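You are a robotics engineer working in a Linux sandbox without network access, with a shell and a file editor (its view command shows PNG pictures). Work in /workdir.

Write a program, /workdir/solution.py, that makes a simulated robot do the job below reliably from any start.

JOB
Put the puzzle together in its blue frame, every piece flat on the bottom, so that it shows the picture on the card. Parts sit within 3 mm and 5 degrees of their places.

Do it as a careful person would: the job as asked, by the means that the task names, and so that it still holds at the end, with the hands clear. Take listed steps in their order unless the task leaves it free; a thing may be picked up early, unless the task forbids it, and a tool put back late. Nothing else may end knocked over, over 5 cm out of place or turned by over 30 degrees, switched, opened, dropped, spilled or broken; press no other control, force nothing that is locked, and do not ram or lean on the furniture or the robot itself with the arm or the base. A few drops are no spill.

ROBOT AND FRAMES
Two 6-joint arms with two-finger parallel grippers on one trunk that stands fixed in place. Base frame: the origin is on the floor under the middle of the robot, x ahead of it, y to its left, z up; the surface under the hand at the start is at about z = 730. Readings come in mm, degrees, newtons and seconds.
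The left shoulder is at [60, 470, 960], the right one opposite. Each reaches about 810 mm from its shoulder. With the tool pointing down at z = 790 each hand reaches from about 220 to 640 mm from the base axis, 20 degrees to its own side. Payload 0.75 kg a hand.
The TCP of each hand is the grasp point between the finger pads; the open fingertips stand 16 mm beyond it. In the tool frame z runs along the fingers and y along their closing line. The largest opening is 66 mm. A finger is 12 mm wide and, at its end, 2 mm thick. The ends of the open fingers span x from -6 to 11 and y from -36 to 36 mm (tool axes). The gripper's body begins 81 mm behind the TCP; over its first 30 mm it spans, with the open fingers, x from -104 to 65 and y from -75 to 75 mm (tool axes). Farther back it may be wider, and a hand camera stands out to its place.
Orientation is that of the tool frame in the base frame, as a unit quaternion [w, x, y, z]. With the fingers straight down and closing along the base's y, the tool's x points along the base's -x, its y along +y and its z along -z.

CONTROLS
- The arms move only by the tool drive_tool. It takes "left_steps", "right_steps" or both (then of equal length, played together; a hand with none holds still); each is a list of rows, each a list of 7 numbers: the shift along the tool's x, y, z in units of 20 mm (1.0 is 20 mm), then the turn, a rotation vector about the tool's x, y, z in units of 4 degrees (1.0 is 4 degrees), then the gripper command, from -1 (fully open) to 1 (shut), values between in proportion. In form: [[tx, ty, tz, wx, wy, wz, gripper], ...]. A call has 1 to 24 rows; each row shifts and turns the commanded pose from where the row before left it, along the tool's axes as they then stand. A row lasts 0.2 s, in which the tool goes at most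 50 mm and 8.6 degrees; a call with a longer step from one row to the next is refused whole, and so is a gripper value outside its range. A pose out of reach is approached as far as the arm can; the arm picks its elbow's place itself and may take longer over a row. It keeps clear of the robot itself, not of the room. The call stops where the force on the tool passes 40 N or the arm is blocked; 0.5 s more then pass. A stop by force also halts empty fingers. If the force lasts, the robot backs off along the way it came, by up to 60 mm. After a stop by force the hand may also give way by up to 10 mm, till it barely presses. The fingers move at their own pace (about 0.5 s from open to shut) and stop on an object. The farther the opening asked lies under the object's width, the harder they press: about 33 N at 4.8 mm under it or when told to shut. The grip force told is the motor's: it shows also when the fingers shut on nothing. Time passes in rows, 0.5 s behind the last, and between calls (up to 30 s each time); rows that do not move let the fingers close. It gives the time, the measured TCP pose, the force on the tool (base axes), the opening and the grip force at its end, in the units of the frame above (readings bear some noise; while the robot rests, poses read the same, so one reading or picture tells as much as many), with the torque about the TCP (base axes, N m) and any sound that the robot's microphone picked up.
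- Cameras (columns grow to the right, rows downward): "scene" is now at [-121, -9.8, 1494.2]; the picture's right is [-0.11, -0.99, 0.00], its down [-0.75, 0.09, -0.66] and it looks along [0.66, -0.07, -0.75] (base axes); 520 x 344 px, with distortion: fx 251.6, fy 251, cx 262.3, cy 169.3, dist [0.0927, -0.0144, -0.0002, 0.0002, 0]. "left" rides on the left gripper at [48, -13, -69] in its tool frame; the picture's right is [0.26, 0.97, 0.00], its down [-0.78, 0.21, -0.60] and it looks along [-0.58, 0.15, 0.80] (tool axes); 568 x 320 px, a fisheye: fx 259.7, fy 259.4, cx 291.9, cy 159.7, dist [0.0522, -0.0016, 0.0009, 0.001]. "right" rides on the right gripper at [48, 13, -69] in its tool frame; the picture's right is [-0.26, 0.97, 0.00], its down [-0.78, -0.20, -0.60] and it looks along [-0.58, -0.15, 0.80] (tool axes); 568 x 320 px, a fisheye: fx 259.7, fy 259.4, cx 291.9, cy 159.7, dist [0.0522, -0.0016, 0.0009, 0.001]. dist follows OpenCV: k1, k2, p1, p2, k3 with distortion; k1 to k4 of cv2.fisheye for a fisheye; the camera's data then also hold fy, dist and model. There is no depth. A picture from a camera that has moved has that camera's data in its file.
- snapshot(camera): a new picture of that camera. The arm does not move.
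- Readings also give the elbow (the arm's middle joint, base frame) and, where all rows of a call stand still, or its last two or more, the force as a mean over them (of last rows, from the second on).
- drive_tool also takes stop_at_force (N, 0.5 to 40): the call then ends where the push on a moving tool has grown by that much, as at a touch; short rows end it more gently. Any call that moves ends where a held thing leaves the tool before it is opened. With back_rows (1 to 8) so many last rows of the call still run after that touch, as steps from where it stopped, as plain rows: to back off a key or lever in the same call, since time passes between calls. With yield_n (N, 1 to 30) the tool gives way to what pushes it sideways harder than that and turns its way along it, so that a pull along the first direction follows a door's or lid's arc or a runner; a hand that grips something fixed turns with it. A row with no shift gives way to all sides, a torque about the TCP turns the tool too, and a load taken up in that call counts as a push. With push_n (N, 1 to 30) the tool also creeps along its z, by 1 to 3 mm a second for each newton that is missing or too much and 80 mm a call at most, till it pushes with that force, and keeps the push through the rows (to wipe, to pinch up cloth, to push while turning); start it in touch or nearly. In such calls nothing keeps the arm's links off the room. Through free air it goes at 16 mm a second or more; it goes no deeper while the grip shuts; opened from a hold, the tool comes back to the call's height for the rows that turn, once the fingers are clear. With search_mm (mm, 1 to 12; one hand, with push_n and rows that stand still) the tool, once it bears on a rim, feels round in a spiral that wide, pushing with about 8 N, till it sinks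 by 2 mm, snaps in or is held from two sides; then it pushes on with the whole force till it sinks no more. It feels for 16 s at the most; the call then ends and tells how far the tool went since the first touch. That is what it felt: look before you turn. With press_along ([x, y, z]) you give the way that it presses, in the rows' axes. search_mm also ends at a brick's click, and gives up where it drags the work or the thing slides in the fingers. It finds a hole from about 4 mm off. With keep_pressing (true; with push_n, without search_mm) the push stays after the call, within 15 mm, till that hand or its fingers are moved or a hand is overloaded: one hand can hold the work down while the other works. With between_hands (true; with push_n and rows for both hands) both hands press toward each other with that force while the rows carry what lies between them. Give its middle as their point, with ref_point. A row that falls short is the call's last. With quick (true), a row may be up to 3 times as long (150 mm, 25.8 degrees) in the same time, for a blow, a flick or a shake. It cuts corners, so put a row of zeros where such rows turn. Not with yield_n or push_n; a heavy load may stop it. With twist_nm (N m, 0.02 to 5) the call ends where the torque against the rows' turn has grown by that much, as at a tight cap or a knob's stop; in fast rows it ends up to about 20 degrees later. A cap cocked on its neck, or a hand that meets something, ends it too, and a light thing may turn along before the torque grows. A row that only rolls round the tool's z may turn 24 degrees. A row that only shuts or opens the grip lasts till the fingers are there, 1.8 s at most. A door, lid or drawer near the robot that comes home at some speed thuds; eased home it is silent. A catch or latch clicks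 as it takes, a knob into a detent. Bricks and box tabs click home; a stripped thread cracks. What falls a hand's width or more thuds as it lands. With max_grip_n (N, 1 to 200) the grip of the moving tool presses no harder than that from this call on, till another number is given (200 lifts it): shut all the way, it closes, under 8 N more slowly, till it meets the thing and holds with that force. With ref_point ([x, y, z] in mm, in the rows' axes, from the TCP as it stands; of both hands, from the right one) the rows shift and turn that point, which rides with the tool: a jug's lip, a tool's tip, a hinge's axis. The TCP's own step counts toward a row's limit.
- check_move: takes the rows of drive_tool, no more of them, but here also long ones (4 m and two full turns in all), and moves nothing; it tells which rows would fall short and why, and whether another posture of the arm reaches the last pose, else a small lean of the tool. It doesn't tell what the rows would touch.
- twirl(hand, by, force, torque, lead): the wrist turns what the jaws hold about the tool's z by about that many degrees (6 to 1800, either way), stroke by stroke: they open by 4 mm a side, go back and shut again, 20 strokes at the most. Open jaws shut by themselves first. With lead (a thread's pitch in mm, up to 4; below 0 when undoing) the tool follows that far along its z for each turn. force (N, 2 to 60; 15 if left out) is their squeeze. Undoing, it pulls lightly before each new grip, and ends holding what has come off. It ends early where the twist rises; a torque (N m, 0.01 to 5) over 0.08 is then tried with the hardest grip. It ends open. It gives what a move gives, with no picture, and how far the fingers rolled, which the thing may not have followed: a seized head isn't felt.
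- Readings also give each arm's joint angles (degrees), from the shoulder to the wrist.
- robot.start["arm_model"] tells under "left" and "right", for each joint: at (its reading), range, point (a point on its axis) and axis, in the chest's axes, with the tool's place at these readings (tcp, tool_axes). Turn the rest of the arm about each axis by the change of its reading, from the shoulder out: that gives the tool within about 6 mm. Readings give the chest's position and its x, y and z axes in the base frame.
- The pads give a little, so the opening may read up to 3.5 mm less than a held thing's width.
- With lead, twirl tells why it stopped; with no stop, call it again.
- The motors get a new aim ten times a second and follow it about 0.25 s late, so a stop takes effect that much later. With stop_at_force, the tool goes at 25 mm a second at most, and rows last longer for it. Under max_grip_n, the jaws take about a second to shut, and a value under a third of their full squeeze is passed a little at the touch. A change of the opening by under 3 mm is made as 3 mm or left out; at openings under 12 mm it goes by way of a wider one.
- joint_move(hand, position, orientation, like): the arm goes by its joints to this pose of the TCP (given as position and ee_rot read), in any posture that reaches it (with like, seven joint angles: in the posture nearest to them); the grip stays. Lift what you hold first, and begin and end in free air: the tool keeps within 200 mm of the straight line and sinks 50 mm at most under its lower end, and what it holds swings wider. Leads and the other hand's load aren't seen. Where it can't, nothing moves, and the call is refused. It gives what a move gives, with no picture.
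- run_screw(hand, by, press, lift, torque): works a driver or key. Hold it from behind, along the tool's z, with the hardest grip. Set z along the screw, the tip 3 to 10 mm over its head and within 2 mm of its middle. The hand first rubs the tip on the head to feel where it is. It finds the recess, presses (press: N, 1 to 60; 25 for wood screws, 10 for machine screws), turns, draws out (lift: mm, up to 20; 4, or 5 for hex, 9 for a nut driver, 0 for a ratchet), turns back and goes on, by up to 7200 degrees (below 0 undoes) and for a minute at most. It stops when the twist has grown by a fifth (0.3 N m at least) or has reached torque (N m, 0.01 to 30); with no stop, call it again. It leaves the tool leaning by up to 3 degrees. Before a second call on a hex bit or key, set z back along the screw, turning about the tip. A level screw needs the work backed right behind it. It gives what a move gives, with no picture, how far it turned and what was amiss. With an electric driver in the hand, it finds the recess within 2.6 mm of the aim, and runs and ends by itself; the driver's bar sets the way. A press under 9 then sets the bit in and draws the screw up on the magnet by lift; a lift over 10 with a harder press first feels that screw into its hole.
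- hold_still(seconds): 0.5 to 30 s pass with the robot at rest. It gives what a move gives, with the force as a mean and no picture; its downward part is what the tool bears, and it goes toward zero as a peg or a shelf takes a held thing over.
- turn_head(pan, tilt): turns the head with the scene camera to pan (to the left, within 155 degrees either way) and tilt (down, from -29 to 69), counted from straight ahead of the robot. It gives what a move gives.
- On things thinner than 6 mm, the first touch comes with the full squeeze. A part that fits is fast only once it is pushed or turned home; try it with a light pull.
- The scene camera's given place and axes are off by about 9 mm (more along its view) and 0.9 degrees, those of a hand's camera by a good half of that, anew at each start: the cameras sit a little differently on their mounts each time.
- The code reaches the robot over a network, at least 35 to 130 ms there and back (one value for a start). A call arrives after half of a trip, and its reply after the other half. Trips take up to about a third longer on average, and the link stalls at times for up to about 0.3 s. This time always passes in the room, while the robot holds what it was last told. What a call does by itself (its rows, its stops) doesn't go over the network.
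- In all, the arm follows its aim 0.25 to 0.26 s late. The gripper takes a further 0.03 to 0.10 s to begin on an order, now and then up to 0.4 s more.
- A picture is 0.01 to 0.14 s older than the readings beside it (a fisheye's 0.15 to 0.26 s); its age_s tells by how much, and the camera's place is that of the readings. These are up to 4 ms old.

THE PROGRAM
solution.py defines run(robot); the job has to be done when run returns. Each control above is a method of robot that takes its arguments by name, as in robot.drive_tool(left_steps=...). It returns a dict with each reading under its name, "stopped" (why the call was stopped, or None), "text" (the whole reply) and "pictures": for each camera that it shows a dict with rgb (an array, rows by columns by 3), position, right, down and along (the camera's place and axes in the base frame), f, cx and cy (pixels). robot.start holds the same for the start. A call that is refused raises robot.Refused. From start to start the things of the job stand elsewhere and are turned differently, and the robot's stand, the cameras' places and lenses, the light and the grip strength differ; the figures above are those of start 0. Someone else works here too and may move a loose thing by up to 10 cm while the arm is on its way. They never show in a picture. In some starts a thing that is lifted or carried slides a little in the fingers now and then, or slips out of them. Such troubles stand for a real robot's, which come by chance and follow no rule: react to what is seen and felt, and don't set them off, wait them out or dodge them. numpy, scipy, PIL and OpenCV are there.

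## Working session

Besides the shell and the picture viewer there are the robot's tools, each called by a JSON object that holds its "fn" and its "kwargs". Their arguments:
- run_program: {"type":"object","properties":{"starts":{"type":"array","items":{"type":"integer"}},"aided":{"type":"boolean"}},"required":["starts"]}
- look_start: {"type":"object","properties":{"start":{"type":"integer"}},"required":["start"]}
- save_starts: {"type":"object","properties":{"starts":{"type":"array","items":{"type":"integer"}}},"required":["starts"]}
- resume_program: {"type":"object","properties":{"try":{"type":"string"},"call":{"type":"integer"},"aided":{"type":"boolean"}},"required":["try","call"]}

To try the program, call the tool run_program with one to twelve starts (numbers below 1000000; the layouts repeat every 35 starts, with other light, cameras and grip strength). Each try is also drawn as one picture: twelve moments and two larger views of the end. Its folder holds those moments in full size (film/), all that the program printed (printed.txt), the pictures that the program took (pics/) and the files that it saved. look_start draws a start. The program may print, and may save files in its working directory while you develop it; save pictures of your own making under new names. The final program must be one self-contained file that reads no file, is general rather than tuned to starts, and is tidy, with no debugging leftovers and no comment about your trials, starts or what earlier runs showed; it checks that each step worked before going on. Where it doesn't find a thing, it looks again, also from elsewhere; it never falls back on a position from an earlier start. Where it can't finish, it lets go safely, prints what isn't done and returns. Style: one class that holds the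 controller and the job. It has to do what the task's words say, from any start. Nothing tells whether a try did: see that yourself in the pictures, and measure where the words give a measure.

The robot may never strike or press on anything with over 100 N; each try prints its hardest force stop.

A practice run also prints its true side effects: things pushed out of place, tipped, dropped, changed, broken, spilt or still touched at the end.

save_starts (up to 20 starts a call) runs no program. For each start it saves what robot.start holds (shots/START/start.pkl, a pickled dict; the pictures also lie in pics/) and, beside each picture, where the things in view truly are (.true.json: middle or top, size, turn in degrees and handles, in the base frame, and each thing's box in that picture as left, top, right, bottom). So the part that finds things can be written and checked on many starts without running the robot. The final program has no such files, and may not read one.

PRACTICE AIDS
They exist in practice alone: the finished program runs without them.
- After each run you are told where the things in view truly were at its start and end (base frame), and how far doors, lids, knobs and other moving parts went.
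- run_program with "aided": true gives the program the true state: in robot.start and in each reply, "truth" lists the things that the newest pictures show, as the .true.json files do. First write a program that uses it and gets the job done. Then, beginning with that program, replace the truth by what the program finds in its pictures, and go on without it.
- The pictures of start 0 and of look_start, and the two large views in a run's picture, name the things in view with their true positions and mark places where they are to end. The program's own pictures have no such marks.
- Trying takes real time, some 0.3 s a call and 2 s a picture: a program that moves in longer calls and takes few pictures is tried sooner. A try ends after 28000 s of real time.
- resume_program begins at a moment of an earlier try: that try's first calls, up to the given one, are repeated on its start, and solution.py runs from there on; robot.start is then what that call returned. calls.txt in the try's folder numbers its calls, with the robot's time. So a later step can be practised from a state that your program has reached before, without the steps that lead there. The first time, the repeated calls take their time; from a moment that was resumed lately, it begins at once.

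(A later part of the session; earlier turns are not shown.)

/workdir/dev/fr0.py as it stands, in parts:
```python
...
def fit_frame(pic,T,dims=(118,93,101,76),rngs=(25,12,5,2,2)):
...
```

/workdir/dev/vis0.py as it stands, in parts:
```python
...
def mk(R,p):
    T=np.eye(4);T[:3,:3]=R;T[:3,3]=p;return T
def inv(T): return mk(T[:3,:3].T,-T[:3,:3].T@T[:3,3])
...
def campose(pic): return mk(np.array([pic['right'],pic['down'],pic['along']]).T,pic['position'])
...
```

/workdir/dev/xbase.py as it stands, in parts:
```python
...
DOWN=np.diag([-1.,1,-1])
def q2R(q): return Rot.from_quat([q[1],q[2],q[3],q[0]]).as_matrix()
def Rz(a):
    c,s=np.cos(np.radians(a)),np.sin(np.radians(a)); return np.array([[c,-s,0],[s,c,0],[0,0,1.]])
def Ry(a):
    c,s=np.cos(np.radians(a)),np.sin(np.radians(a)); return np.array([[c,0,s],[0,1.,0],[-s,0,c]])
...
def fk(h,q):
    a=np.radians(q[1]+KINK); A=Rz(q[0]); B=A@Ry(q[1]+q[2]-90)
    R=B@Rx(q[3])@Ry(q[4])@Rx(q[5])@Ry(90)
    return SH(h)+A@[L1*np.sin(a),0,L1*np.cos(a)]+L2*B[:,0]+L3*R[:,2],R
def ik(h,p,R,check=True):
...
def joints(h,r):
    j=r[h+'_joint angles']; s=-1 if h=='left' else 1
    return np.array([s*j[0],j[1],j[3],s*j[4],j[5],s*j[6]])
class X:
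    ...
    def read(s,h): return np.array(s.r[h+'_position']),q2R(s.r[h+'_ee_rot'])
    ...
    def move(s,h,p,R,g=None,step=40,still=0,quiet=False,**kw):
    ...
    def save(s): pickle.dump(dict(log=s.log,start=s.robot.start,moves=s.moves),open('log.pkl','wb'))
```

View /workdir/dev/out/m.png

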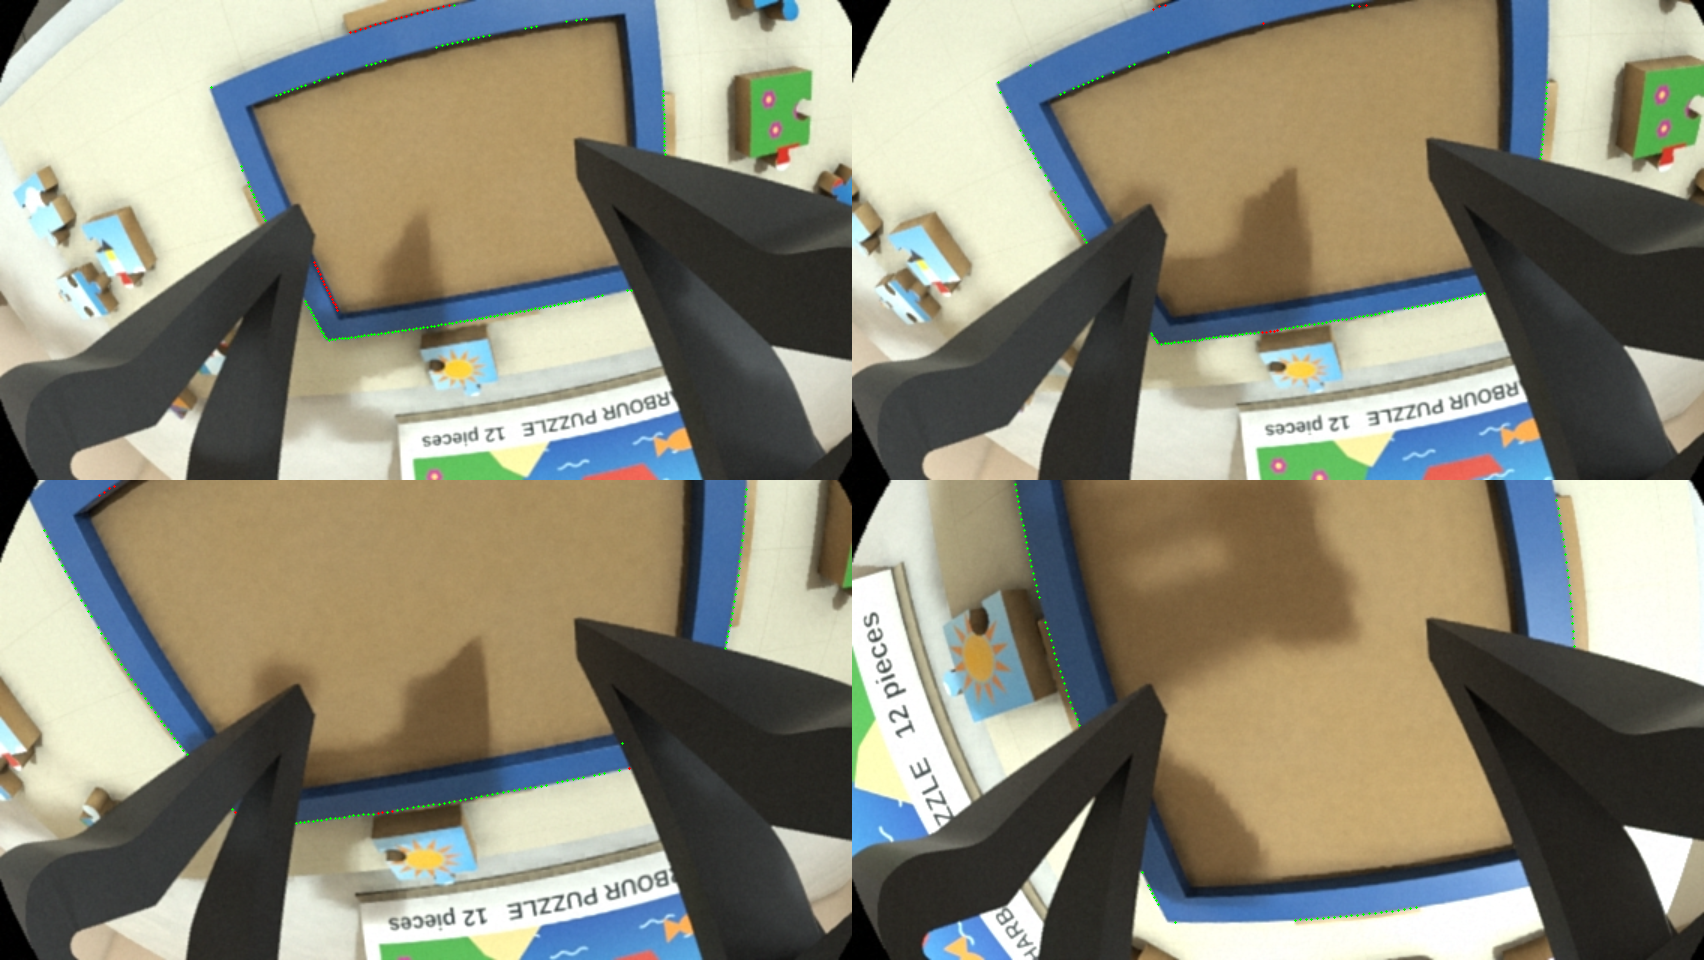

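```bash
cd /workdir/dev; cat > plot.py <<'E'
import numpy as np,cv2
def plot(series,title='',W=420,H=300):
    im=np.full((H,W,3),255,np.uint8)
    X=np.concatenate([s[0] for s in series]);Y=np.concatenate([s[1] for s in series])
    x0,x1,y0,y1=X.min(),X.max(),Y.min(),Y.max()
    cols=[(200,0,0),(0,0,220),(0,150,0),(160,0,160),(0,140,200),(90,90,90)]
    for (x,y),c in zip(series,cols):
        p=np.stack([45+(np.array(x)-x0)/(x1-x0+1e-9)*(W-55),H-20-(np.array(y)-y0)/(y1-y0+1e-9)*(H-45)],1).astype(int)
        cv2.polylines(im,[p],False,c,1,cv2.LINE_AA)
        for q in p: cv2.circle(im,tuple(map(int,q)),2,c,-1)
    for t,p in [(title,(50,14)),(f'{y1:.2f}',(0,28)),(f'{y0:.2f}',(0,H-20)),(f'{x0:.2f}',(40,H-4)),(f'{x1:.2f}',(W-45,H-4))]: cv2.putText(im,t,p,0,0.42,(0,0,0),1,cv2.LINE_AA)
    return im
def grid(ims,cols,out='/workdir/dev/out/m.png'):
    ims=list(ims)
    while len(ims)%cols: ims.append(ims[0]*0)
    cv2.imwrite(out,np.vstack([np.hstack(ims[i:i+cols]) for i in range(0,len(ims),cols)]))
E
cat > a2.py <<'E'
exec(open('fr0.py').read())
from plot import *
L=pickle.load(open('../runs/008_start0/log.pkl','rb'))['log']
F=mk(Rz(-90),np.array([430,-225,752.]))
out=[];T=None
for e in L:
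    rd=e['read'];Tr=mk(q2R(rd['right_ee_rot']),rd['right_position'])
    if T is None:
        T,d=fit_frame(e['pic'],inv(campose(e['pic']))@F); M=inv(F@inv(T))@Tr
    else: T,d=fit_frame(e['pic'],T,rngs=(6,2,2))
    Tt=F@inv(T)@M
    out.append(dict(j=e['tag'][1],k=e['tag'][2],qc=ik('right',*e['cmd']),qr=ik('right',Tr[:3,3],Tr[:3,:3]),qj=joints('right',rd),qt=ik('right',Tt[:3,3],Tt[:3,:3]),pt=Tt[:3,3],pr=Tr[:3,3],pc=e['cmd'][0],n=len(d['r']),f=rd['right_ft_force'],tq=rd['right_torque'],Rt=Tt[:3,:3],Rr=Tr[:3,:3]))
pickle.dump(out,open('id.pkl','wb'))
ims=[]
for j in range(6):
    o=[a for a in out if a['j']==j]
    qc=np.array([a['qc'][j] for a in o]);
    ims.append(plot([(qc,[a['qr'][j] for a in o]),(qc,[a['qt'][j] for a in o]),(qc,qc)],f'joint {j}: blue read, red true, green cmd'))
i=np.arange(len(out))
for k in range(3): ims.append(plot([(i,[a['pr'][k] for a in out]),(i,[a['pt'][k] for a in out])],'xyz'[k]))
for k in range(3): ims.append(plot([(i,[a['pt'][k]-a['pr'][k] for a in out])],'true-read '+'xyz'[k]))
grid(ims,3)
print(out[0]['qc'],np.mean([a['n'] for a in out]))
E
rm -f out/m.png; python3 a2.py 2>&1 | grep -v Warn
```

```text
[31.19 36.8  88.32  5.76 63.57 28.23] 143.16450216450215
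```

View /workdir/dev/out/m.png

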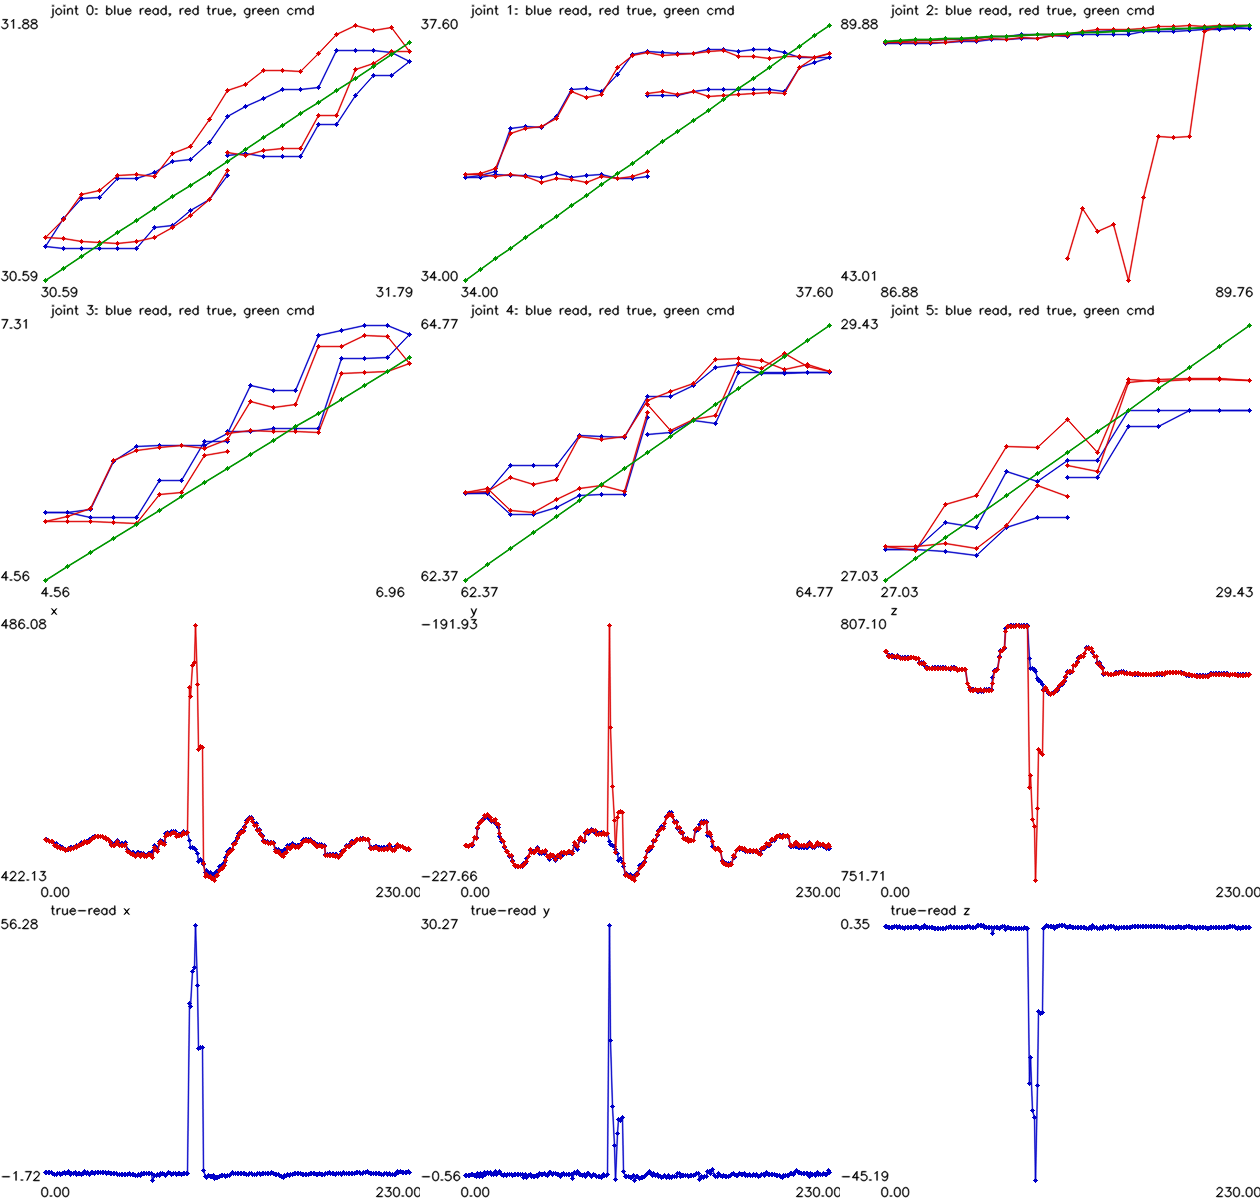

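```bash
cd /workdir/dev; cat > a3.py <<'E'
exec(open('xbase.py').read())
out=pickle.load(open('id.pkl','rb'))
q0=out[0]['qc']
for i,a in enumerate(out):
    if a['j'] in (0,4) and (a['j']==4 or i<26): print(a['j'],'%5.2f'%a['k'],a['qr']-q0,a['qj'],a['pr']-a['pc'],a['pt']-a['pr'])
E
python3 a3.py; python3 - <<'E'
import pickle,numpy as np
np.set_printoptions(precision=2,suppress=True,linewidth=200)
out=pickle.load(open('/workdir/dev/id.pkl','rb'))
d=np.array([a['pt']-a['pr'] for a in out]); ok=np.abs(d).max(1)<3
print(d[ok].std(0), np.diff(d[ok],axis=0).std(0))
q0=out[0]['qc']
for a in out:
    if a['j']==2: print('%5.2f'%a['k'],(a['qr']-q0)[2].round(2),end=' | ')
E
```

```text
0  0.00 [ 0.03 -0.59 -0.39  0.14  0.34 -0.09] [31.2 36.3 87.8  6.  64.  28.1] [2.2 2.2 6.3] [-0.06  0.01  0.01]
0  0.06 [ 0.04 -0.44 -0.46  0.1   0.42 -0.07] [31.2 36.4 87.8  6.  64.  28.1] [2.26 1.61 5.4 ] [-0.08  0.01 -0.15]
0  0.12 [ 0.02 -0.47 -0.4   0.21  0.34 -0.14] [31.2 36.4 87.8  6.  63.9 28.1] [2.41 1.43 5.4 ] [-0.05  0.03 -0.14]
0  0.18 [ 0.02 -0.47 -0.4   0.21  0.34 -0.14] [31.2 36.4 87.8  6.  63.9 28.1] [2.67 1.04 5.4 ] [-0.11  0.1  -0.15]
0  0.24 [ 0.02 -0.47 -0.4   0.21  0.34 -0.14] [31.2 36.4 87.8  6.  63.9 28.1] [2.93 0.65 5.4 ] [-0.12  0.09 -0.15]
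0  0.30 [ 0.19 -0.44 -0.39  0.23  0.29 -0.11] [31.4 36.4 87.8  6.  63.9 28.1] [2.49 1.37 5.1 ] [-0.36 -0.05  0.12]
0  0.36 [ 0.19 -0.44 -0.39  0.23  0.29 -0.11] [31.4 36.4 87.8  6.  63.9 28.1] [2.75 0.98 5.1 ] [-0.4  -0.09  0.12]
0  0.42 [ 0.33 -0.42 -0.48  0.31  0.44  0.01] [31.5 36.4 87.8  6.  63.9 28.2] [2.21 1.79 5.4 ] [-0.19  0.24 -0.19]
0  0.48 [ 0.44 -0.42 -0.41  0.29  0.12 -0.24] [31.6 36.4 87.9  6.  63.7 28. ] [2.67 2.31 5.  ] [-0.23 -0.1  -0.01]
0  0.54 [ 0.44 -0.42 -0.41  0.29  0.12 -0.24] [31.7 36.4 87.9  6.  63.7 28. ] [2.93 1.92 5.  ] [-0.53  0.19 -0.09]
0  0.60 [ 0.51 -0.44 -0.38  0.29  0.11 -0.29] [31.7 36.4 87.9  6.  63.7 28. ] [2.79 1.94 5.  ] [-0.23 -0.19 -0.09]
0  0.54 [ 0.55 -0.49 -0.31  0.3   0.08 -0.25] [31.8 36.4 87.9  6.  63.7 28. ] [2.13 2.52 5.1 ] [-0.09  0.4  -0.21]
0  0.48 [ 0.56 -0.48 -0.32  0.3   0.09 -0.24] [31.8 36.4 87.9  6.  63.7 28. ] [1.87 3.01 5.1 ] [-0.27  0.12 -0.17]
0  0.42 [ 0.56 -0.47 -0.32  0.3   0.07 -0.24] [31.8 36.4 87.9  6.  63.7 28. ] [1.61 3.39 5.  ] [-0.1   0.35 -0.1 ]
0  0.36 [ 0.56 -0.47 -0.32  0.3   0.07 -0.24] [31.8 36.4 87.9  6.  63.7 28. ] [1.35 3.78 5.  ] [ 0.13  0.27 -0.15]
0  0.30 [ 0.38 -0.47 -0.33  0.59  0.08 -0.23] [31.6 36.4 87.9  6.3 63.7 28. ] [1.49 3.77 5.1 ] [-0.43  0.39 -0.16]
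0  0.24 [ 0.37 -0.48 -0.31  0.59  0.08 -0.24] [31.6 36.4 87.9  6.3 63.7 28. ] [1.23 4.05 5.1 ] [-0.25  0.05 -0.16]
0  0.18 [ 0.37 -0.48 -0.31  0.59  0.08 -0.24] [31.6 36.4 87.9  6.3 63.7 28. ] [0.97 4.44 5.1 ] [-0.28  0.08 -0.15]
0  0.12 [ 0.32 -0.41 -0.38  0.58  0.07 -0.28] [31.5 36.4 87.9  6.3 63.7 28. ] [1.11 4.63 4.8 ] [-0.12  0.46  0.03]
0  0.06 [ 0.28 -0.41 -0.38  0.57  0.08 -0.32] [31.5 36.4 87.9  6.3 63.7 28. ] [1.06 4.71 4.8 ] [-0.48  0.15  0.  ]
0  0.00 [ 0.23 -0.43 -0.34  0.57  0.07 -0.37] [31.5 36.5 87.9  6.3 63.7 27.9] [0.9 4.7 4.8] [-0.23  0.36 -0.05]
0 -0.06 [ 0.1  -0.33 -0.33  0.51  0.12 -0.36] [31.3 36.6 87.9  6.3 63.8 27.8] [0.84 3.79 4.  ] [-0.31  0.45 -0.21]
0 -0.12 [ 0.01 -0.31 -0.34  0.5   0.12 -0.44] [31.2 36.6 87.9  6.3 63.8 27.7] [0.99 3.58 3.9 ] [-0.39  0.16 -0.12]
0 -0.18 [-0.   -0.32 -0.32  0.49  0.11 -0.45] [31.2 36.6 87.9  6.3 63.8 27.7] [0.73 3.86 3.9 ] [-0.29  0.03 -0.12]
0 -0.24 [-0.05 -0.29 -0.26  0.39  0.08 -0.34] [31.1 36.6 87.9  6.2 63.8 27.7] [0.58 3.45 3.4 ] [0.17 0.13 0.35]
4  0.00 [-0.01  0.01 -0.35  0.29  0.17 -0.37] [31.2 36.9 87.8  6.  63.9 27.9] [1.  1.6 1.4] [-0.31  0.24  0.07]
4  0.15 [-0.01  0.03 -0.39  0.29  0.19 -0.36] [31.2 36.9 87.8  6.  63.9 27.9] [1.55 1.95 1.32] [-0.49  0.05  0.06]
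4  0.30 [-0.03  0.06 -0.42  0.35  0.3  -0.41] [31.2 36.9 87.8  6.  63.9 27.9] [1.81 2.09 1.24] [-0.47  0.13  0.09]
4  0.45 [-0.03  0.05 -0.38  0.35  0.27 -0.41] [31.2 36.9 87.8  6.  63.9 27.9] [2.16 2.24 1.05] [-0.38  0.21  0.13]
4  0.60 [ 0.08 -0.02 -0.3   0.39  0.75 -0.19] [31.2 36.9 87.8  6.2 64.5 27.9] [0.31 2.39 1.47] [-0.24  0.03 -0.06]
4  0.75 [ 0.08 -0.02 -0.3   0.39  0.75 -0.19] [31.2 36.9 87.8  6.2 64.5 27.9] [0.77 2.64 1.38] [-0.3  -0.   -0.06]
4  0.90 [ 0.08 -0.02 -0.3   0.39  0.75 -0.19] [31.2 36.9 87.8  6.2 64.5 27.9] [1.22 2.88 1.3 ] [-0.11  0.13 -0.07]
4  1.05 [ 0.08 -0.02 -0.3   0.39  0.75 -0.19] [31.2 36.9 87.8  6.2 64.5 27.9] [1.67 3.13 1.21] [-0.28  0.01 -0.06]
4  1.20 [ 0.08 -0.02 -0.3   0.39  0.75 -0.19] [31.2 36.9 87.8  6.2 64.5 27.9] [2.12 3.38 1.12] [-0.34 -0.03 -0.06]
4  1.05 [ 0.08 -0.02 -0.3   0.39  0.75 -0.19] [31.2 36.9 87.8  6.2 64.5 27.9] [1.67 3.13 1.21] [-0.26  0.05 -0.07]
4  0.90 [ 0.07 -0.03 -0.28  0.39  0.74 -0.2 ] [31.2 36.9 87.8  6.2 64.5 27.9] [1.22 2.78 1.3 ] [-0.4   0.03 -0.05]
4  0.75 [ 0.07 -0.03 -0.28  0.39  0.74 -0.2 ] [31.2 36.9 87.8  6.2 64.5 27.9] [0.77 2.54 1.38] [-0.29  0.12 -0.06]
4  0.60 [ 0.06 -0.03 -0.26  0.45  0.83 -0.23] [31.2 36.9 87.8  6.2 64.6 27.9] [-0.09  2.19  1.47] [-0.28 -0.16  0.03]
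4  0.45 [ 0.08 -0.02 -0.3   0.28  0.8  -0.13] [31.2 36.9 87.8  6.1 64.5 28. ] [-0.14  1.74  1.55] [-0.15 -0.05 -0.07]
4  0.30 [ 0.04  0.02 -0.37  0.43  0.63 -0.26] [31.3 36.9 87.8  6.1 64.2 28. ] [0.21 2.09 1.54] [-0.4   0.14 -0.07]
4  0.15 [ 0.06  0.03 -0.38  0.38  0.53 -0.21] [31.3 36.9 87.8  6.1 64.1 28. ] [0.05 2.05 1.52] [-0.05  0.07 -0.11]
4  0.00 [ 0.06  0.03 -0.38  0.38  0.53 -0.21] [31.3 36.9 87.8  6.1 64.1 28. ] [-0.4  1.8  1.6] [-0.18  0.04 -0.11]
4 -0.15 [ 0.06  0.03 -0.35  0.3   0.14 -0.3 ] [31.3 36.9 87.8  6.1 63.8 27.9] [0.25 1.85 1.28] [-0.24  0.29  0.09]
4 -0.30 [ 0.07  0.04 -0.36  0.3   0.15 -0.29] [31.3 36.9 87.8  6.1 63.8 27.9] [-0.21  1.71  1.36] [-0.27  0.16  0.11]
4 -0.45 [ 0.06  0.06 -0.39  0.3   0.16 -0.3 ] [31.3 36.9 87.8  6.1 63.8 27.9] [-0.56  1.46  1.43] [-0.32  0.15  0.11]
4 -0.60 [ 0.05  0.05 -0.41  0.4  -0.12 -0.38] [31.3 36.9 87.8  6.1 63.4 27.8] [-0.12  1.91  1.51] [-0.22  0.09 -0.09]
4 -0.75 [ 0.05  0.05 -0.41  0.4  -0.12 -0.38] [31.3 36.9 87.8  6.1 63.4 27.8] [-0.57  1.66  1.58] [-0.3   0.07 -0.08]
4 -0.90 [ 0.05  0.05 -0.41  0.4  -0.12 -0.38] [31.3 36.9 87.8  6.1 63.4 27.8] [-1.03  1.42  1.66] [-0.21  0.12 -0.1 ]
4 -1.05 [ 0.08  0.02 -0.39  0.39 -0.38 -0.46] [31.3 36.9 87.8  6.2 63.2 27.7] [-0.88  1.77  1.73] [-0.03  0.   -0.22]
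4 -1.20 [ 0.08  0.04 -0.39  0.39 -0.39 -0.46] [31.3 36.9 87.8  6.2 63.2 27.7] [-1.34  1.52  1.7 ] [-0.03 -0.01 -0.12]
4 -1.05 [ 0.08  0.04 -0.39  0.39 -0.39 -0.46] [31.3 36.9 87.8  6.2 63.2 27.7] [-0.88  1.77  1.63] [ 0.02  0.01 -0.12]
4 -0.90 [ 0.07 -0.02 -0.29  0.44 -0.58 -0.52] [31.3 36.9 87.8  6.2 63.1 27.7] [-0.23  2.12  1.56] [-0.18 -0.15 -0.13]
4 -0.75 [ 0.07 -0.02 -0.29  0.44 -0.58 -0.52] [31.3 36.9 87.8  6.2 63.1 27.7] [0.23 2.36 1.48] [-0.19 -0.26 -0.12]
4 -0.60 [ 0.1   0.   -0.34  0.35 -0.52 -0.2 ] [31.3 36.9 87.8  6.2 63.1 27.9] [0.68 2.61 1.41] [-0.   -0.04 -0.17]
4 -0.45 [ 0.08  0.03 -0.38  0.41 -0.4  -0.25] [31.3 36.9 87.8  6.2 63.2 27.9] [0.94 2.76 1.33] [ 0.08 -0.01 -0.15]
4 -0.30 [ 0.08  0.02 -0.38  0.41 -0.39 -0.25] [31.3 36.9 87.8  6.2 63.2 27.9] [1.39 3.01 1.36] [ 0.11  0.02 -0.25]
4 -0.15 [ 0.08  0.02 -0.38  0.41 -0.39 -0.25] [31.3 36.9 87.8  6.2 63.2 27.9] [1.85 3.25 1.28] [ 0.04 -0.05 -0.25]
4  0.00 [ 0.1   0.02 -0.37  0.26  0.33 -0.23] [31.3 36.9 87.8  6.1 64.  27.9] [0.2 2.  1.5] [-0.27  0.2  -0.11]
[0.28 0.2  0.15] [0.23 0.21 0.17]
 0.00 -0.26 |  0.12 -0.26 |  0.24 -0.28 |  0.36 -0.29 |  0.48 -0.14 |  0.60 0.27 |  0.72 0.33 |  0.84 0.32 |  0.96 0.45 |  1.08 0.77 |  1.20 0.74 |  1.32 0.87 |  1.44 0.95 |  1.32 1.05 |  1.20 0.99 |  1.08 0.99 |  0.96 0.94 |  0.84 0.76 |  0.72 0.76 |  0.60 0.6 |  0.48 0.41 |  0.36 0.48 |  0.24 0.38 |  0.12 0.18 |  0.00 -0.33 | -0.12 -0.22 | -0.24 -0.24 | -0.36 -0.28 | -0.48 -0.6 | -0.60 -0.61 | -0.72 -0.89 | -0.84 -1.17 | -0.96 -1.19 | -1.08 -1.3 | -1.20 -1.3 | -1.32 -1.39 | -1.44 -1.8 | -1.32 -1.8 | -1.20 -1.79 | -1.08 -1.8 | -0.96 -1.66 | -0.84 -1.43 | -0.72 -1.43 | -0.60 -1.03 | -0.48 -1.03 | -0.36 -0.9 | -0.24 -0.85 | -0.12 -0.46 |  0.00 -0.5 | 
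```

```bash
cd /workdir/dev; cat > x3.py <<'E'
def run(robot):
    x=X(robot); h='right'
    fc=np.array([430,-225,0]); R=DOWN@Ry(10)
    x.move(h,fc+[0,0,830],R,quiet=True)
    p0=fc+[0,0,795.]
    def mv(tag,p,**kw):
        x.move(h,p,R,quiet=True,**kw); x.moves[-1]['tag']=tag
    mv('a',p0)
    for i in range(15): mv('zero',p0)
    for i in range(8): mv('zero8',p0,still=8)
    for ax in range(3):
        for k in list(range(0,30))+list(range(30,-30,-1))+list(range(-30,1)):
            p=p0.copy(); p[ax]+=k*(0.15 if ax<2 else 0.3); mv('xyz'[ax],p)
    x.save()
E
cat xbase.py x3.py > ../solution.py
```

```text
(no output)
```

{"fn": "run_program", "kwargs": {"starts": [0]}}

```text
start 0: the program ran to its end; ended at 318 s after 388 calls; force stops 0; side effects: none; picture: runs/009_start0/film.png
truly, at the start (base frame, mm): puzzle piece middle [315.0, 137.0, 747.0], turned -67.0 degrees; puzzle piece middle [325.0, -30.0, 747.0], turned 104.0 degrees; puzzle piece middle [458.0, -497.0, 747.0], turned -57.0 degrees; puzzle piece middle [556.0, -19.0, 747.0], turned 111.0 degrees; puzzle piece middle [569.0, -600.0, 746.0], turned -85.0 degrees; puzzle piece middle [327.0, -506.0, 747.0], turned -90.0 degrees; puzzle piece middle [629.0, 133.0, 743.0], turned -177.0 degrees; puzzle piece middle [414.0, -635.0, 738.0], turned -105.0 degrees; puzzle piece middle [499.0, 127.0, 747.0], turned 86.0 degrees; puzzle piece middle [416.0, 51.0, 747.0], turned -14.0 degrees; puzzle piece middle [605.0, -378.0, 746.0], turned -10.0 degrees; puzzle piece middle [340.0, -427.0, 747.0], turned -103.0 degrees; puzzle frame middle [430.0, -225.0, 745.0], turned -90.0 degrees; cream project board middle [430.0, -225.0, 737.0], turned -90.0 degrees
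truly, at the end (base frame, mm): puzzle piece middle [315.0, 137.0, 747.0], turned -67.0 degrees; puzzle piece middle [325.0, -30.0, 747.0], turned 104.0 degrees; puzzle piece middle [458.0, -497.0, 747.0], turned -57.0 degrees; puzzle piece middle [556.0, -19.0, 747.0], turned 111.0 degrees; puzzle piece middle [569.0, -600.0, 746.0], turned -85.0 degrees; puzzle piece middle [327.0, -506.0, 747.0], turned -90.0 degrees; puzzle piece middle [629.0, 133.0, 743.0], turned -177.0 degrees; puzzle piece middle [414.0, -635.0, 738.0], turned -105.0 degrees; puzzle piece middle [499.0, 127.0, 747.0], turned 86.0 degrees; puzzle piece middle [416.0, 51.0, 747.0], turned -14.0 degrees; puzzle piece middle [605.0, -378.0, 746.0], turned -10.0 degrees; puzzle piece middle [340.0, -427.0, 747.0], turned -103.0 degrees; puzzle frame middle [430.0, -225.0, 745.0], turned -90.0 degrees; cream project board middle [430.0, -225.0, 737.0], turned -90.0 degrees; harbour picture card middle [755.0, -338.0, 841.0], turned -99.0 degrees
```

```bash
cd /workdir/dev; cat > a4.py <<'E'
exec(open('xbase.py').read())
from plot import *
M=pickle.load(open('../runs/009_start0/log.pkl','rb'))['moves']
ims=[]
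for m in M[1:25:3]: print(m['tag'],np.array(m['read']['right_position'])-m['cmd'][0],m['read']['right_joint angles'],m['read']['right_ft_force'],m['read']['right_torque'])
for t in 'xyz':
    o=[m for m in M if m.get('tag')==t]; i=np.arange(len(o))
    pc=np.array([m['cmd'][0] for m in o]);pr=np.array([m['read']['right_position'] for m in o])
    ims.append(plot([(i,pr[:,k]-pc[0,k]) for k in range(3)]+[(i,pc[:,'xyz'.index(t)]-pc[0,'xyz'.index(t)])],t+' sweep: read x blue y red z green',W=560))
    qc=np.array([ik('right',*m['cmd']) for m in o]);qr=np.array([joints('right',m['read']) for m in o])
    ims.append(plot([(i,(qr-qc[0])[:,k]) for k in range(3)]+[(i,(qc-qc[0])[:,k]) for k in range(3)],'j0 j1 j2 read; cmd',W=560))
    ims.append(plot([(i,(qr-qc[0])[:,k]) for k in range(3,6)]+[(i,(qc-qc[0])[:,k]) for k in range(3,6)],'j3 j4 j5 read; cmd',W=560))
grid(ims,3)
E
rm -f out/m.png; python3 a4.py
```

```text
a [2.1 2.1 6.7] [31.2, 36.3, 0.0, 87.8, 5.9, 64.1, 28.1] [2.0, 0.6, 2.4] [-0.12, 0.08, 0.08]
zero [2.2 2.2 6.3] [31.2, 36.3, 0.0, 87.8, 6.0, 63.9, 28.1] [1.9, 0.7, 2.3] [-0.16, 0.14, 0.08]
zero [2.1 2.2 6.3] [31.2, 36.3, 0.0, 87.8, 6.0, 63.9, 28.1] [2.1, 1.1, 3.2] [-0.19, 0.16, 0.04]
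zero [2.1 2.2 6.3] [31.2, 36.3, 0.0, 87.8, 6.0, 63.9, 28.1] [1.5, 1.1, 3.3] [-0.18, 0.13, 0.07]
zero [2.1 2.2 6.3] [31.2, 36.3, 0.0, 87.8, 6.0, 63.9, 28.1] [1.7, 1.0, 2.1] [-0.15, 0.13, 0.06]
zero [2.1 2.2 6.3] [31.2, 36.3, 0.0, 87.8, 6.0, 63.9, 28.1] [1.5, -0.6, 3.1] [-0.11, 0.12, 0.06]
zero8 [2.1 2.2 6.3] [31.2, 36.3, 0.0, 87.8, 6.0, 63.9, 28.1] [2.1, 0.3, 3.2] [-0.17, 0.17, 0.05]
zero8 [2.1 2.2 6.3] [31.2, 36.3, 0.0, 87.8, 6.0, 63.9, 28.1] [2.2, -0.2, 4.0] [-0.16, 0.16, 0.03]
```

View /workdir/dev/out/m.png

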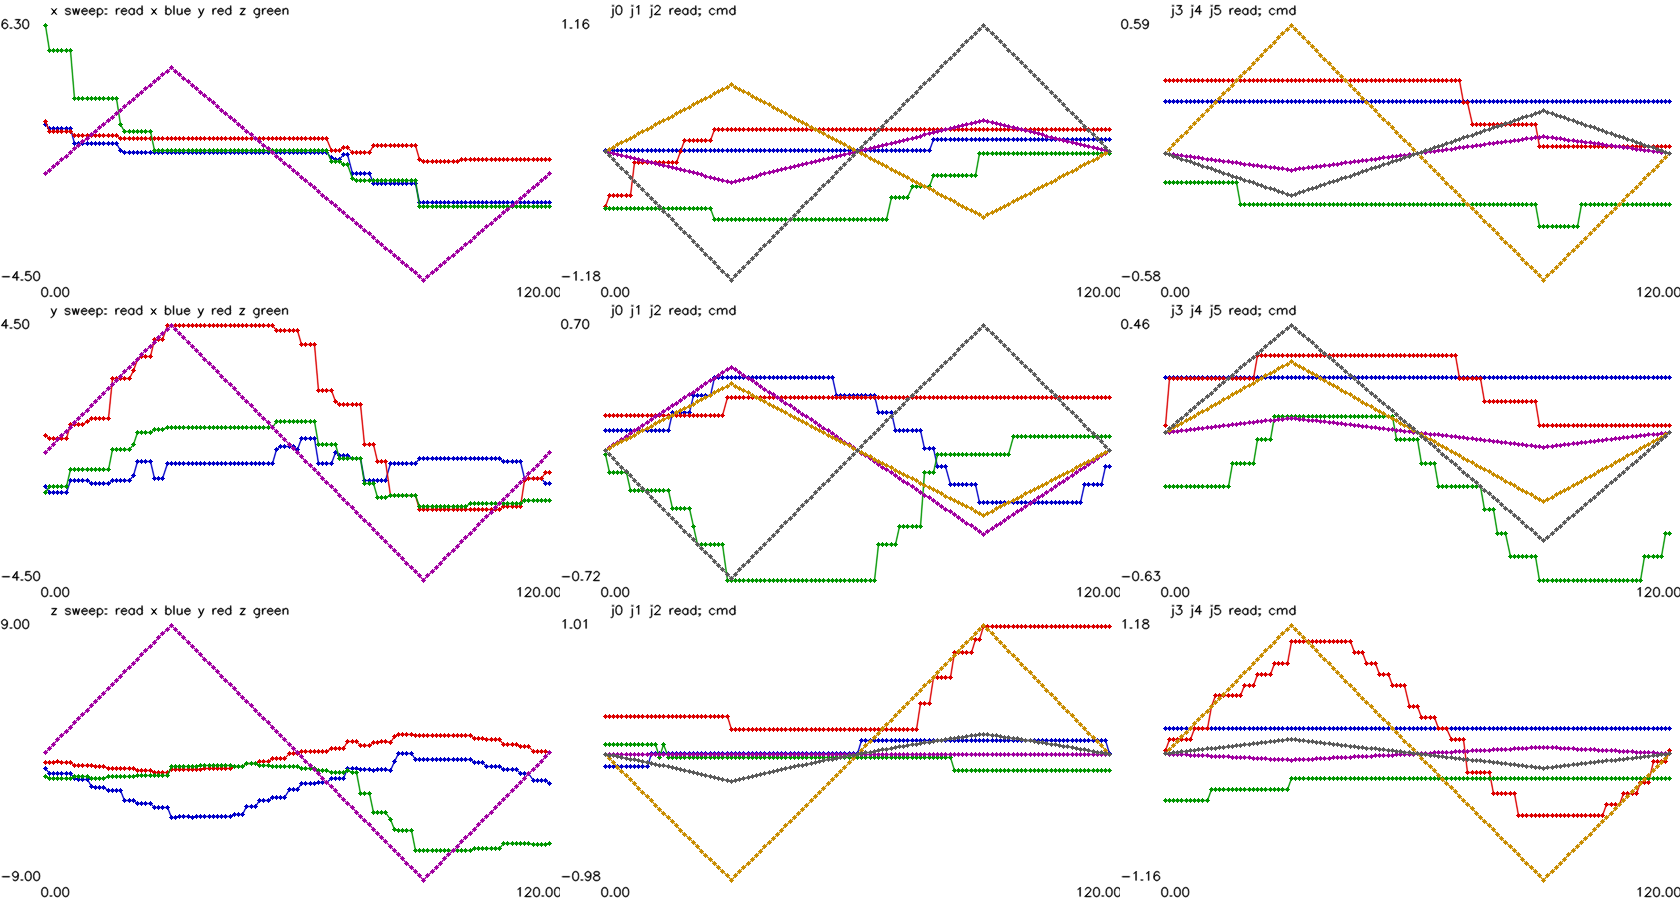

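```bash
cd /workdir/dev; cat > a5.py <<'E'
exec(open('xbase.py').read())
from plot import *
def jac(h,q):
    p,R=fk(h,q);J=np.zeros((6,6))
    for j in range(6):
        d=q.copy();d[j]+=0.01;p2,R2=fk(h,d);J[:3,j]=(p2-p)/1000/np.radians(.01);J[3:,j]=Rot.from_matrix(R2@R.T).as_rotvec()/np.radians(.01)
    return J
M=pickle.load(open('../runs/009_start0/log.pkl','rb'))['moves'][1:]
qc=np.array([ik('right',*m['cmd']) for m in M]);qr=np.array([joints('right',m['read']) for m in M])
tau=np.array([jac('right',q).T@np.r_[m['read']['right_ft_force'],m['read']['right_torque']] for q,m in zip(qr,M)])
ims=[];i=np.arange(len(M))
for j in range(6):
    e=(qc-qr)[:,j];k=np.polyfit(e,tau[:,j],1);print(j,k,np.std(tau[:,j]-np.polyval(k,e)))
    t=gaussian=np.convolve(tau[:,j],np.ones(3)/3,'same')
    ims.append(plot([(i,e),(i,t/k[0]),(i,qr[:,j]-qc[0,j])],f'j{j}: cmd-read blue, tau/k red, read green',W=800,H=280))
grid(ims,2)
E
rm -f out/m.png; python3 a5.py
```

```text
0 [-0.47  0.02] 0.2412678958981754
1 [-0.71 -0.03] 0.7739897577021057
2 [-3.23  1.24] 1.051755449234663
3 [-0.61 -0.23] 0.10644410757375511
4 [0.86 0.43] 0.901432112398597
5 [-0.06 -0.01] 0.02239829944549738
```

View /workdir/dev/out/m.png

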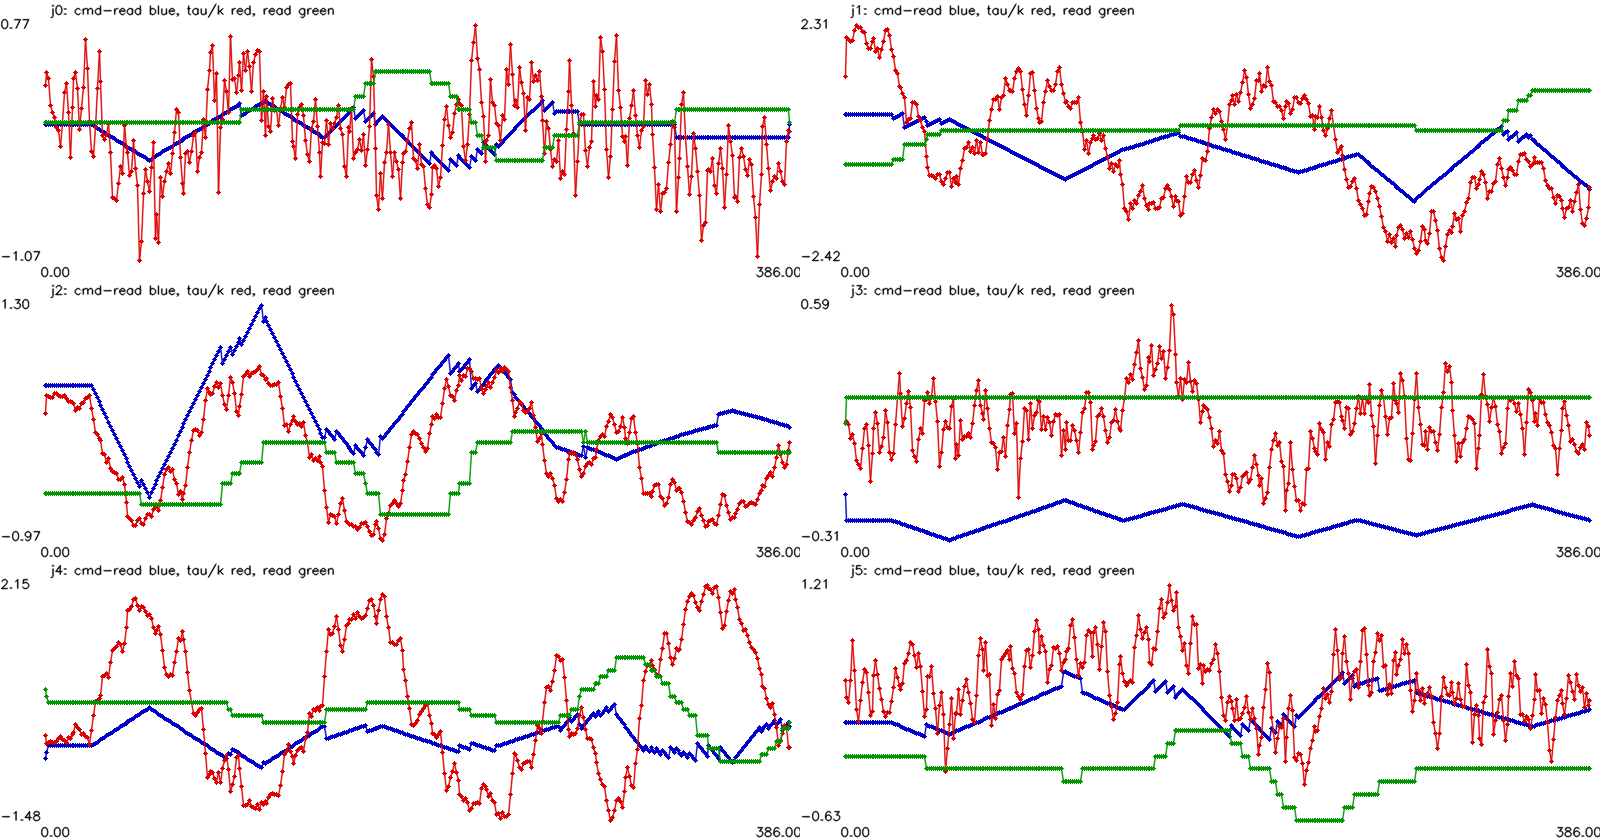

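```bash
cd /workdir/dev; cat > x3.py <<'E'
def run(robot):
    x=X(robot); h='right'
    fc=np.array([430,-225,0]); R=DOWN@Ry(10)
    x.move(h,fc+[0,0,830],R,quiet=True)
    p0=fc+[0,0,795.]
    def mv(tag,p,**kw):
        x.move(h,p,R,quiet=True,**kw); x.moves[-1]['tag']=tag
    mv('a',p0)
    for i in range(80): mv('x',p0+[0,0.02*(i%2),0])
    for rep in range(8):
        for d in ([0,0,30],[0,0,10],[0,0,5],[0,0,0]): mv('y',p0+d)
    for rep in range(8):
        for d in ([10,0,0],[0,0,0],[-10,0,0],[0,0,0]): mv('z',p0+d)
    x.save()
E
cat xbase.py x3.py > ../solution.py
```

```text
(no output)
```

{"fn": "run_program", "kwargs": {"starts": [35]}}

```text
start 35: the program ran to its end; ended at 117 s after 146 calls; force stops 0; side effects: none; picture: runs/010_start35/film.png
truly, at the start (base frame, mm): puzzle piece middle [315.0, 137.0, 747.0], turned -67.0 degrees; puzzle piece middle [325.0, -30.0, 747.0], turned 104.0 degrees; puzzle piece middle [458.0, -497.0, 747.0], turned -56.0 degrees; puzzle piece middle [556.0, -18.0, 747.0], turned 111.0 degrees; puzzle piece middle [569.0, -600.0, 746.0], turned -85.0 degrees; puzzle piece middle [327.0, -506.0, 747.0], turned -90.0 degrees; puzzle piece middle [629.0, 134.0, 743.0], turned -177.0 degrees; puzzle piece middle [415.0, -635.0, 738.0], turned -105.0 degrees; puzzle piece middle [499.0, 127.0, 747.0], turned 86.0 degrees; puzzle piece middle [416.0, 52.0, 747.0], turned -14.0 degrees; puzzle piece middle [605.0, -378.0, 746.0], turned -10.0 degrees; puzzle piece middle [340.0, -426.0, 747.0], turned -103.0 degrees; puzzle frame middle [430.0, -225.0, 745.0], turned -90.0 degrees; cream project board middle [430.0, -225.0, 737.0], turned -90.0 degrees
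truly, at the end (base frame, mm): puzzle piece middle [315.0, 137.0, 747.0], turned -67.0 degrees; puzzle piece middle [325.0, -30.0, 747.0], turned 104.0 degrees; puzzle piece middle [458.0, -497.0, 747.0], turned -56.0 degrees; puzzle piece middle [556.0, -18.0, 747.0], turned 111.0 degrees; puzzle piece middle [569.0, -600.0, 746.0], turned -85.0 degrees; puzzle piece middle [327.0, -506.0, 747.0], turned -90.0 degrees; puzzle piece middle [629.0, 134.0, 743.0], turned -177.0 degrees; puzzle piece middle [415.0, -635.0, 738.0], turned -105.0 degrees; puzzle piece middle [499.0, 127.0, 747.0], turned 86.0 degrees; puzzle piece middle [416.0, 52.0, 747.0], turned -14.0 degrees; puzzle piece middle [605.0, -378.0, 746.0], turned -10.0 degrees; puzzle piece middle [340.0, -426.0, 747.0], turned -103.0 degrees; puzzle frame middle [430.0, -225.0, 745.0], turned -90.0 degrees; cream project board middle [430.0, -225.0, 737.0], turned -90.0 degrees; harbour picture card middle [755.0, -338.0, 841.0], turned -99.0 degrees
```

```bash
cd /workdir/dev; cat > a4.py <<'E'
exec(open('xbase.py').read())
from plot import *
import glob
M=pickle.load(open(sorted(glob.glob('../runs/*/log.pkl'))[-1],'rb'))['moves']
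ims=[]
o=[m for m in M if m.get('tag')=='x']; i=np.arange(len(o))
pc=np.array([m['cmd'][0] for m in o]);pr=np.array([m['read']['right_position'] for m in o])
ims.append(plot([(i,pr[:,k]-pc[0,k]) for k in range(3)],'tiny moves: read x blue y red z green',W=560))
f=np.array([m['read']['right_ft_force'] for m in o]);ims.append(plot([(i,f[:,k]) for k in range(3)],'force',W=560))
grid(ims,2)
for t in 'yz':
    o=[m for m in M if m.get('tag')==t]
    print(np.array([m['read']['right_position']-m['cmd'][0] for m in o]).reshape(8,12))
E
rm -f out/m.png; python3 a4.py
```

```text
[[ -5.2  -2.8  -8.7  -1.   -0.1   6.7   0.3   0.4   5.9   0.1   0.3   4.3]
 [ -5.1  -2.4 -10.8   0.3   0.8   5.1   0.6   1.    4.6   1.1   1.3   5.3]
 [ -3.5  -1.  -12.5   2.2   2.    4.8   3.1   2.5   4.7   3.8   3.    6.5]
 [ -3.4  -1.   -8.8   2.5   2.4   8.8   2.8   2.7   7.4   3.6   2.9   6.8]
 [ -3.1  -0.7  -9.1   2.2   2.1   6.3   3.    2.5   5.9   2.7   2.4   6.7]
 [ -3.5  -1.1 -10.6   2.6   2.4   5.9   2.7   2.6   5.2   2.9   2.6   5.6]
 [ -4.3  -0.8 -12.    1.7   2.6   4.8   2.7   2.9   5.2   2.6   2.9   4.4]
 [ -3.6  -0.3 -11.    1.7   2.7   4.9   3.1   3.4   5.8   3.7   3.8   6.8]]
[[-0.9  3.   2.7  2.   1.8 -4.3  1.4 -0.1 -6.5 -1.6  0.8 -0.6]
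 [-1.2  1.9  3.4  1.8 -0.5 -3.6  0.4 -0.8 -6.  -2.7  1.5  0.4]
 [-2.1  2.2  2.5  3.1  1.1 -2.2  0.4  0.3 -7.4 -2.5  1.1 -2. ]
 [-1.4  2.7  0.8  0.2 -0.5 -6.4  0.   0.2 -8.2 -3.9  1.3 -2.8]
 [-2.4  2.1  1.9  0.7  0.2 -4.2  0.2 -0.5 -7.2 -4.1  0.2 -2.9]
 [-3.   0.9  0.4  0.2  0.4 -6.2  0.2 -0.6 -8.6 -4.4 -0.5 -4.2]
 [-3.4  0.6  1.2  2.  -0.7 -3.1  1.  -0.6 -7.6 -2.4  1.4 -1.7]
 [-1.8  1.2  1.6 -0.4 -2.1 -6.6 -0.7 -1.5 -7.5 -2.8  0.7 -0.6]]
```

View /workdir/dev/out/m.png

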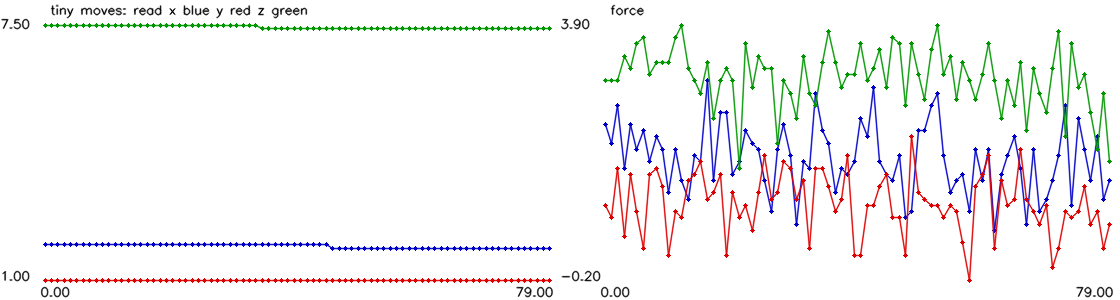

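```bash
cd /workdir/dev; cat > x3.py <<'E'
def run(robot):
    x=X(robot); h='right'
    fc=np.array([430,-225,0]); R=DOWN@Ry(10)
    x.move(h,fc+[0,0,830],R,quiet=True)
    p0=fc+[0,0,795.]
    def mv(tag,p,**kw):
        x.move(h,p,R,quiet=True,**kw); x.moves[-1]['tag']=tag
    mv('a',p0)
    for st in (0.02,0.05,0.1,0.41):
        for k in list(range(0,12))+list(range(12,-12,-1))+list(range(-12,1)): mv(st,p0+[0,0.4*k,0],step=st*1.001)
    x.save()
E
cat xbase.py x3.py > ../solution.py; cat > a4.py <<'E'
exec(open('xbase.py').read())
from plot import *
import glob
M=pickle.load(open(sorted(glob.glob('../runs/*/log.pkl'))[-1],'rb'))['moves']
ims=[]
for t in (0.02,0.05,0.1,0.41):
    o=[m for m in M if m.get('tag')==t]; i=np.arange(len(o))
    pc=np.array([m['cmd'][0] for m in o]);pr=np.array([m['read']['right_position'] for m in o])
    ims.append(plot([(i,pr[:,k]-pc[0,k]) for k in range(3)]+[(i,pc[:,1]-pc[0,1])],str(t)+' sweep: read x blue y red z green',W=480,H=250))
    qc=np.array([ik('right',*m['cmd']) for m in o]);qr=np.array([joints('right',m['read']) for m in o])
    ims.append(plot([(i,(qr-qc[0])[:,k]) for k in range(3)]+[(i,(qc-qc[0])[:,k]) for k in range(3)],'j0 j1 j2 read; cmd',W=480,H=250))
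    ims.append(plot([(i,(qr-qc[0])[:,k]) for k in range(3,6)]+[(i,(qc-qc[0])[:,k]) for k in range(3,6)],'j3 j4 j5 read; cmd',W=480,H=250))
grid(ims,3)
E
```

```text
(no output)
```

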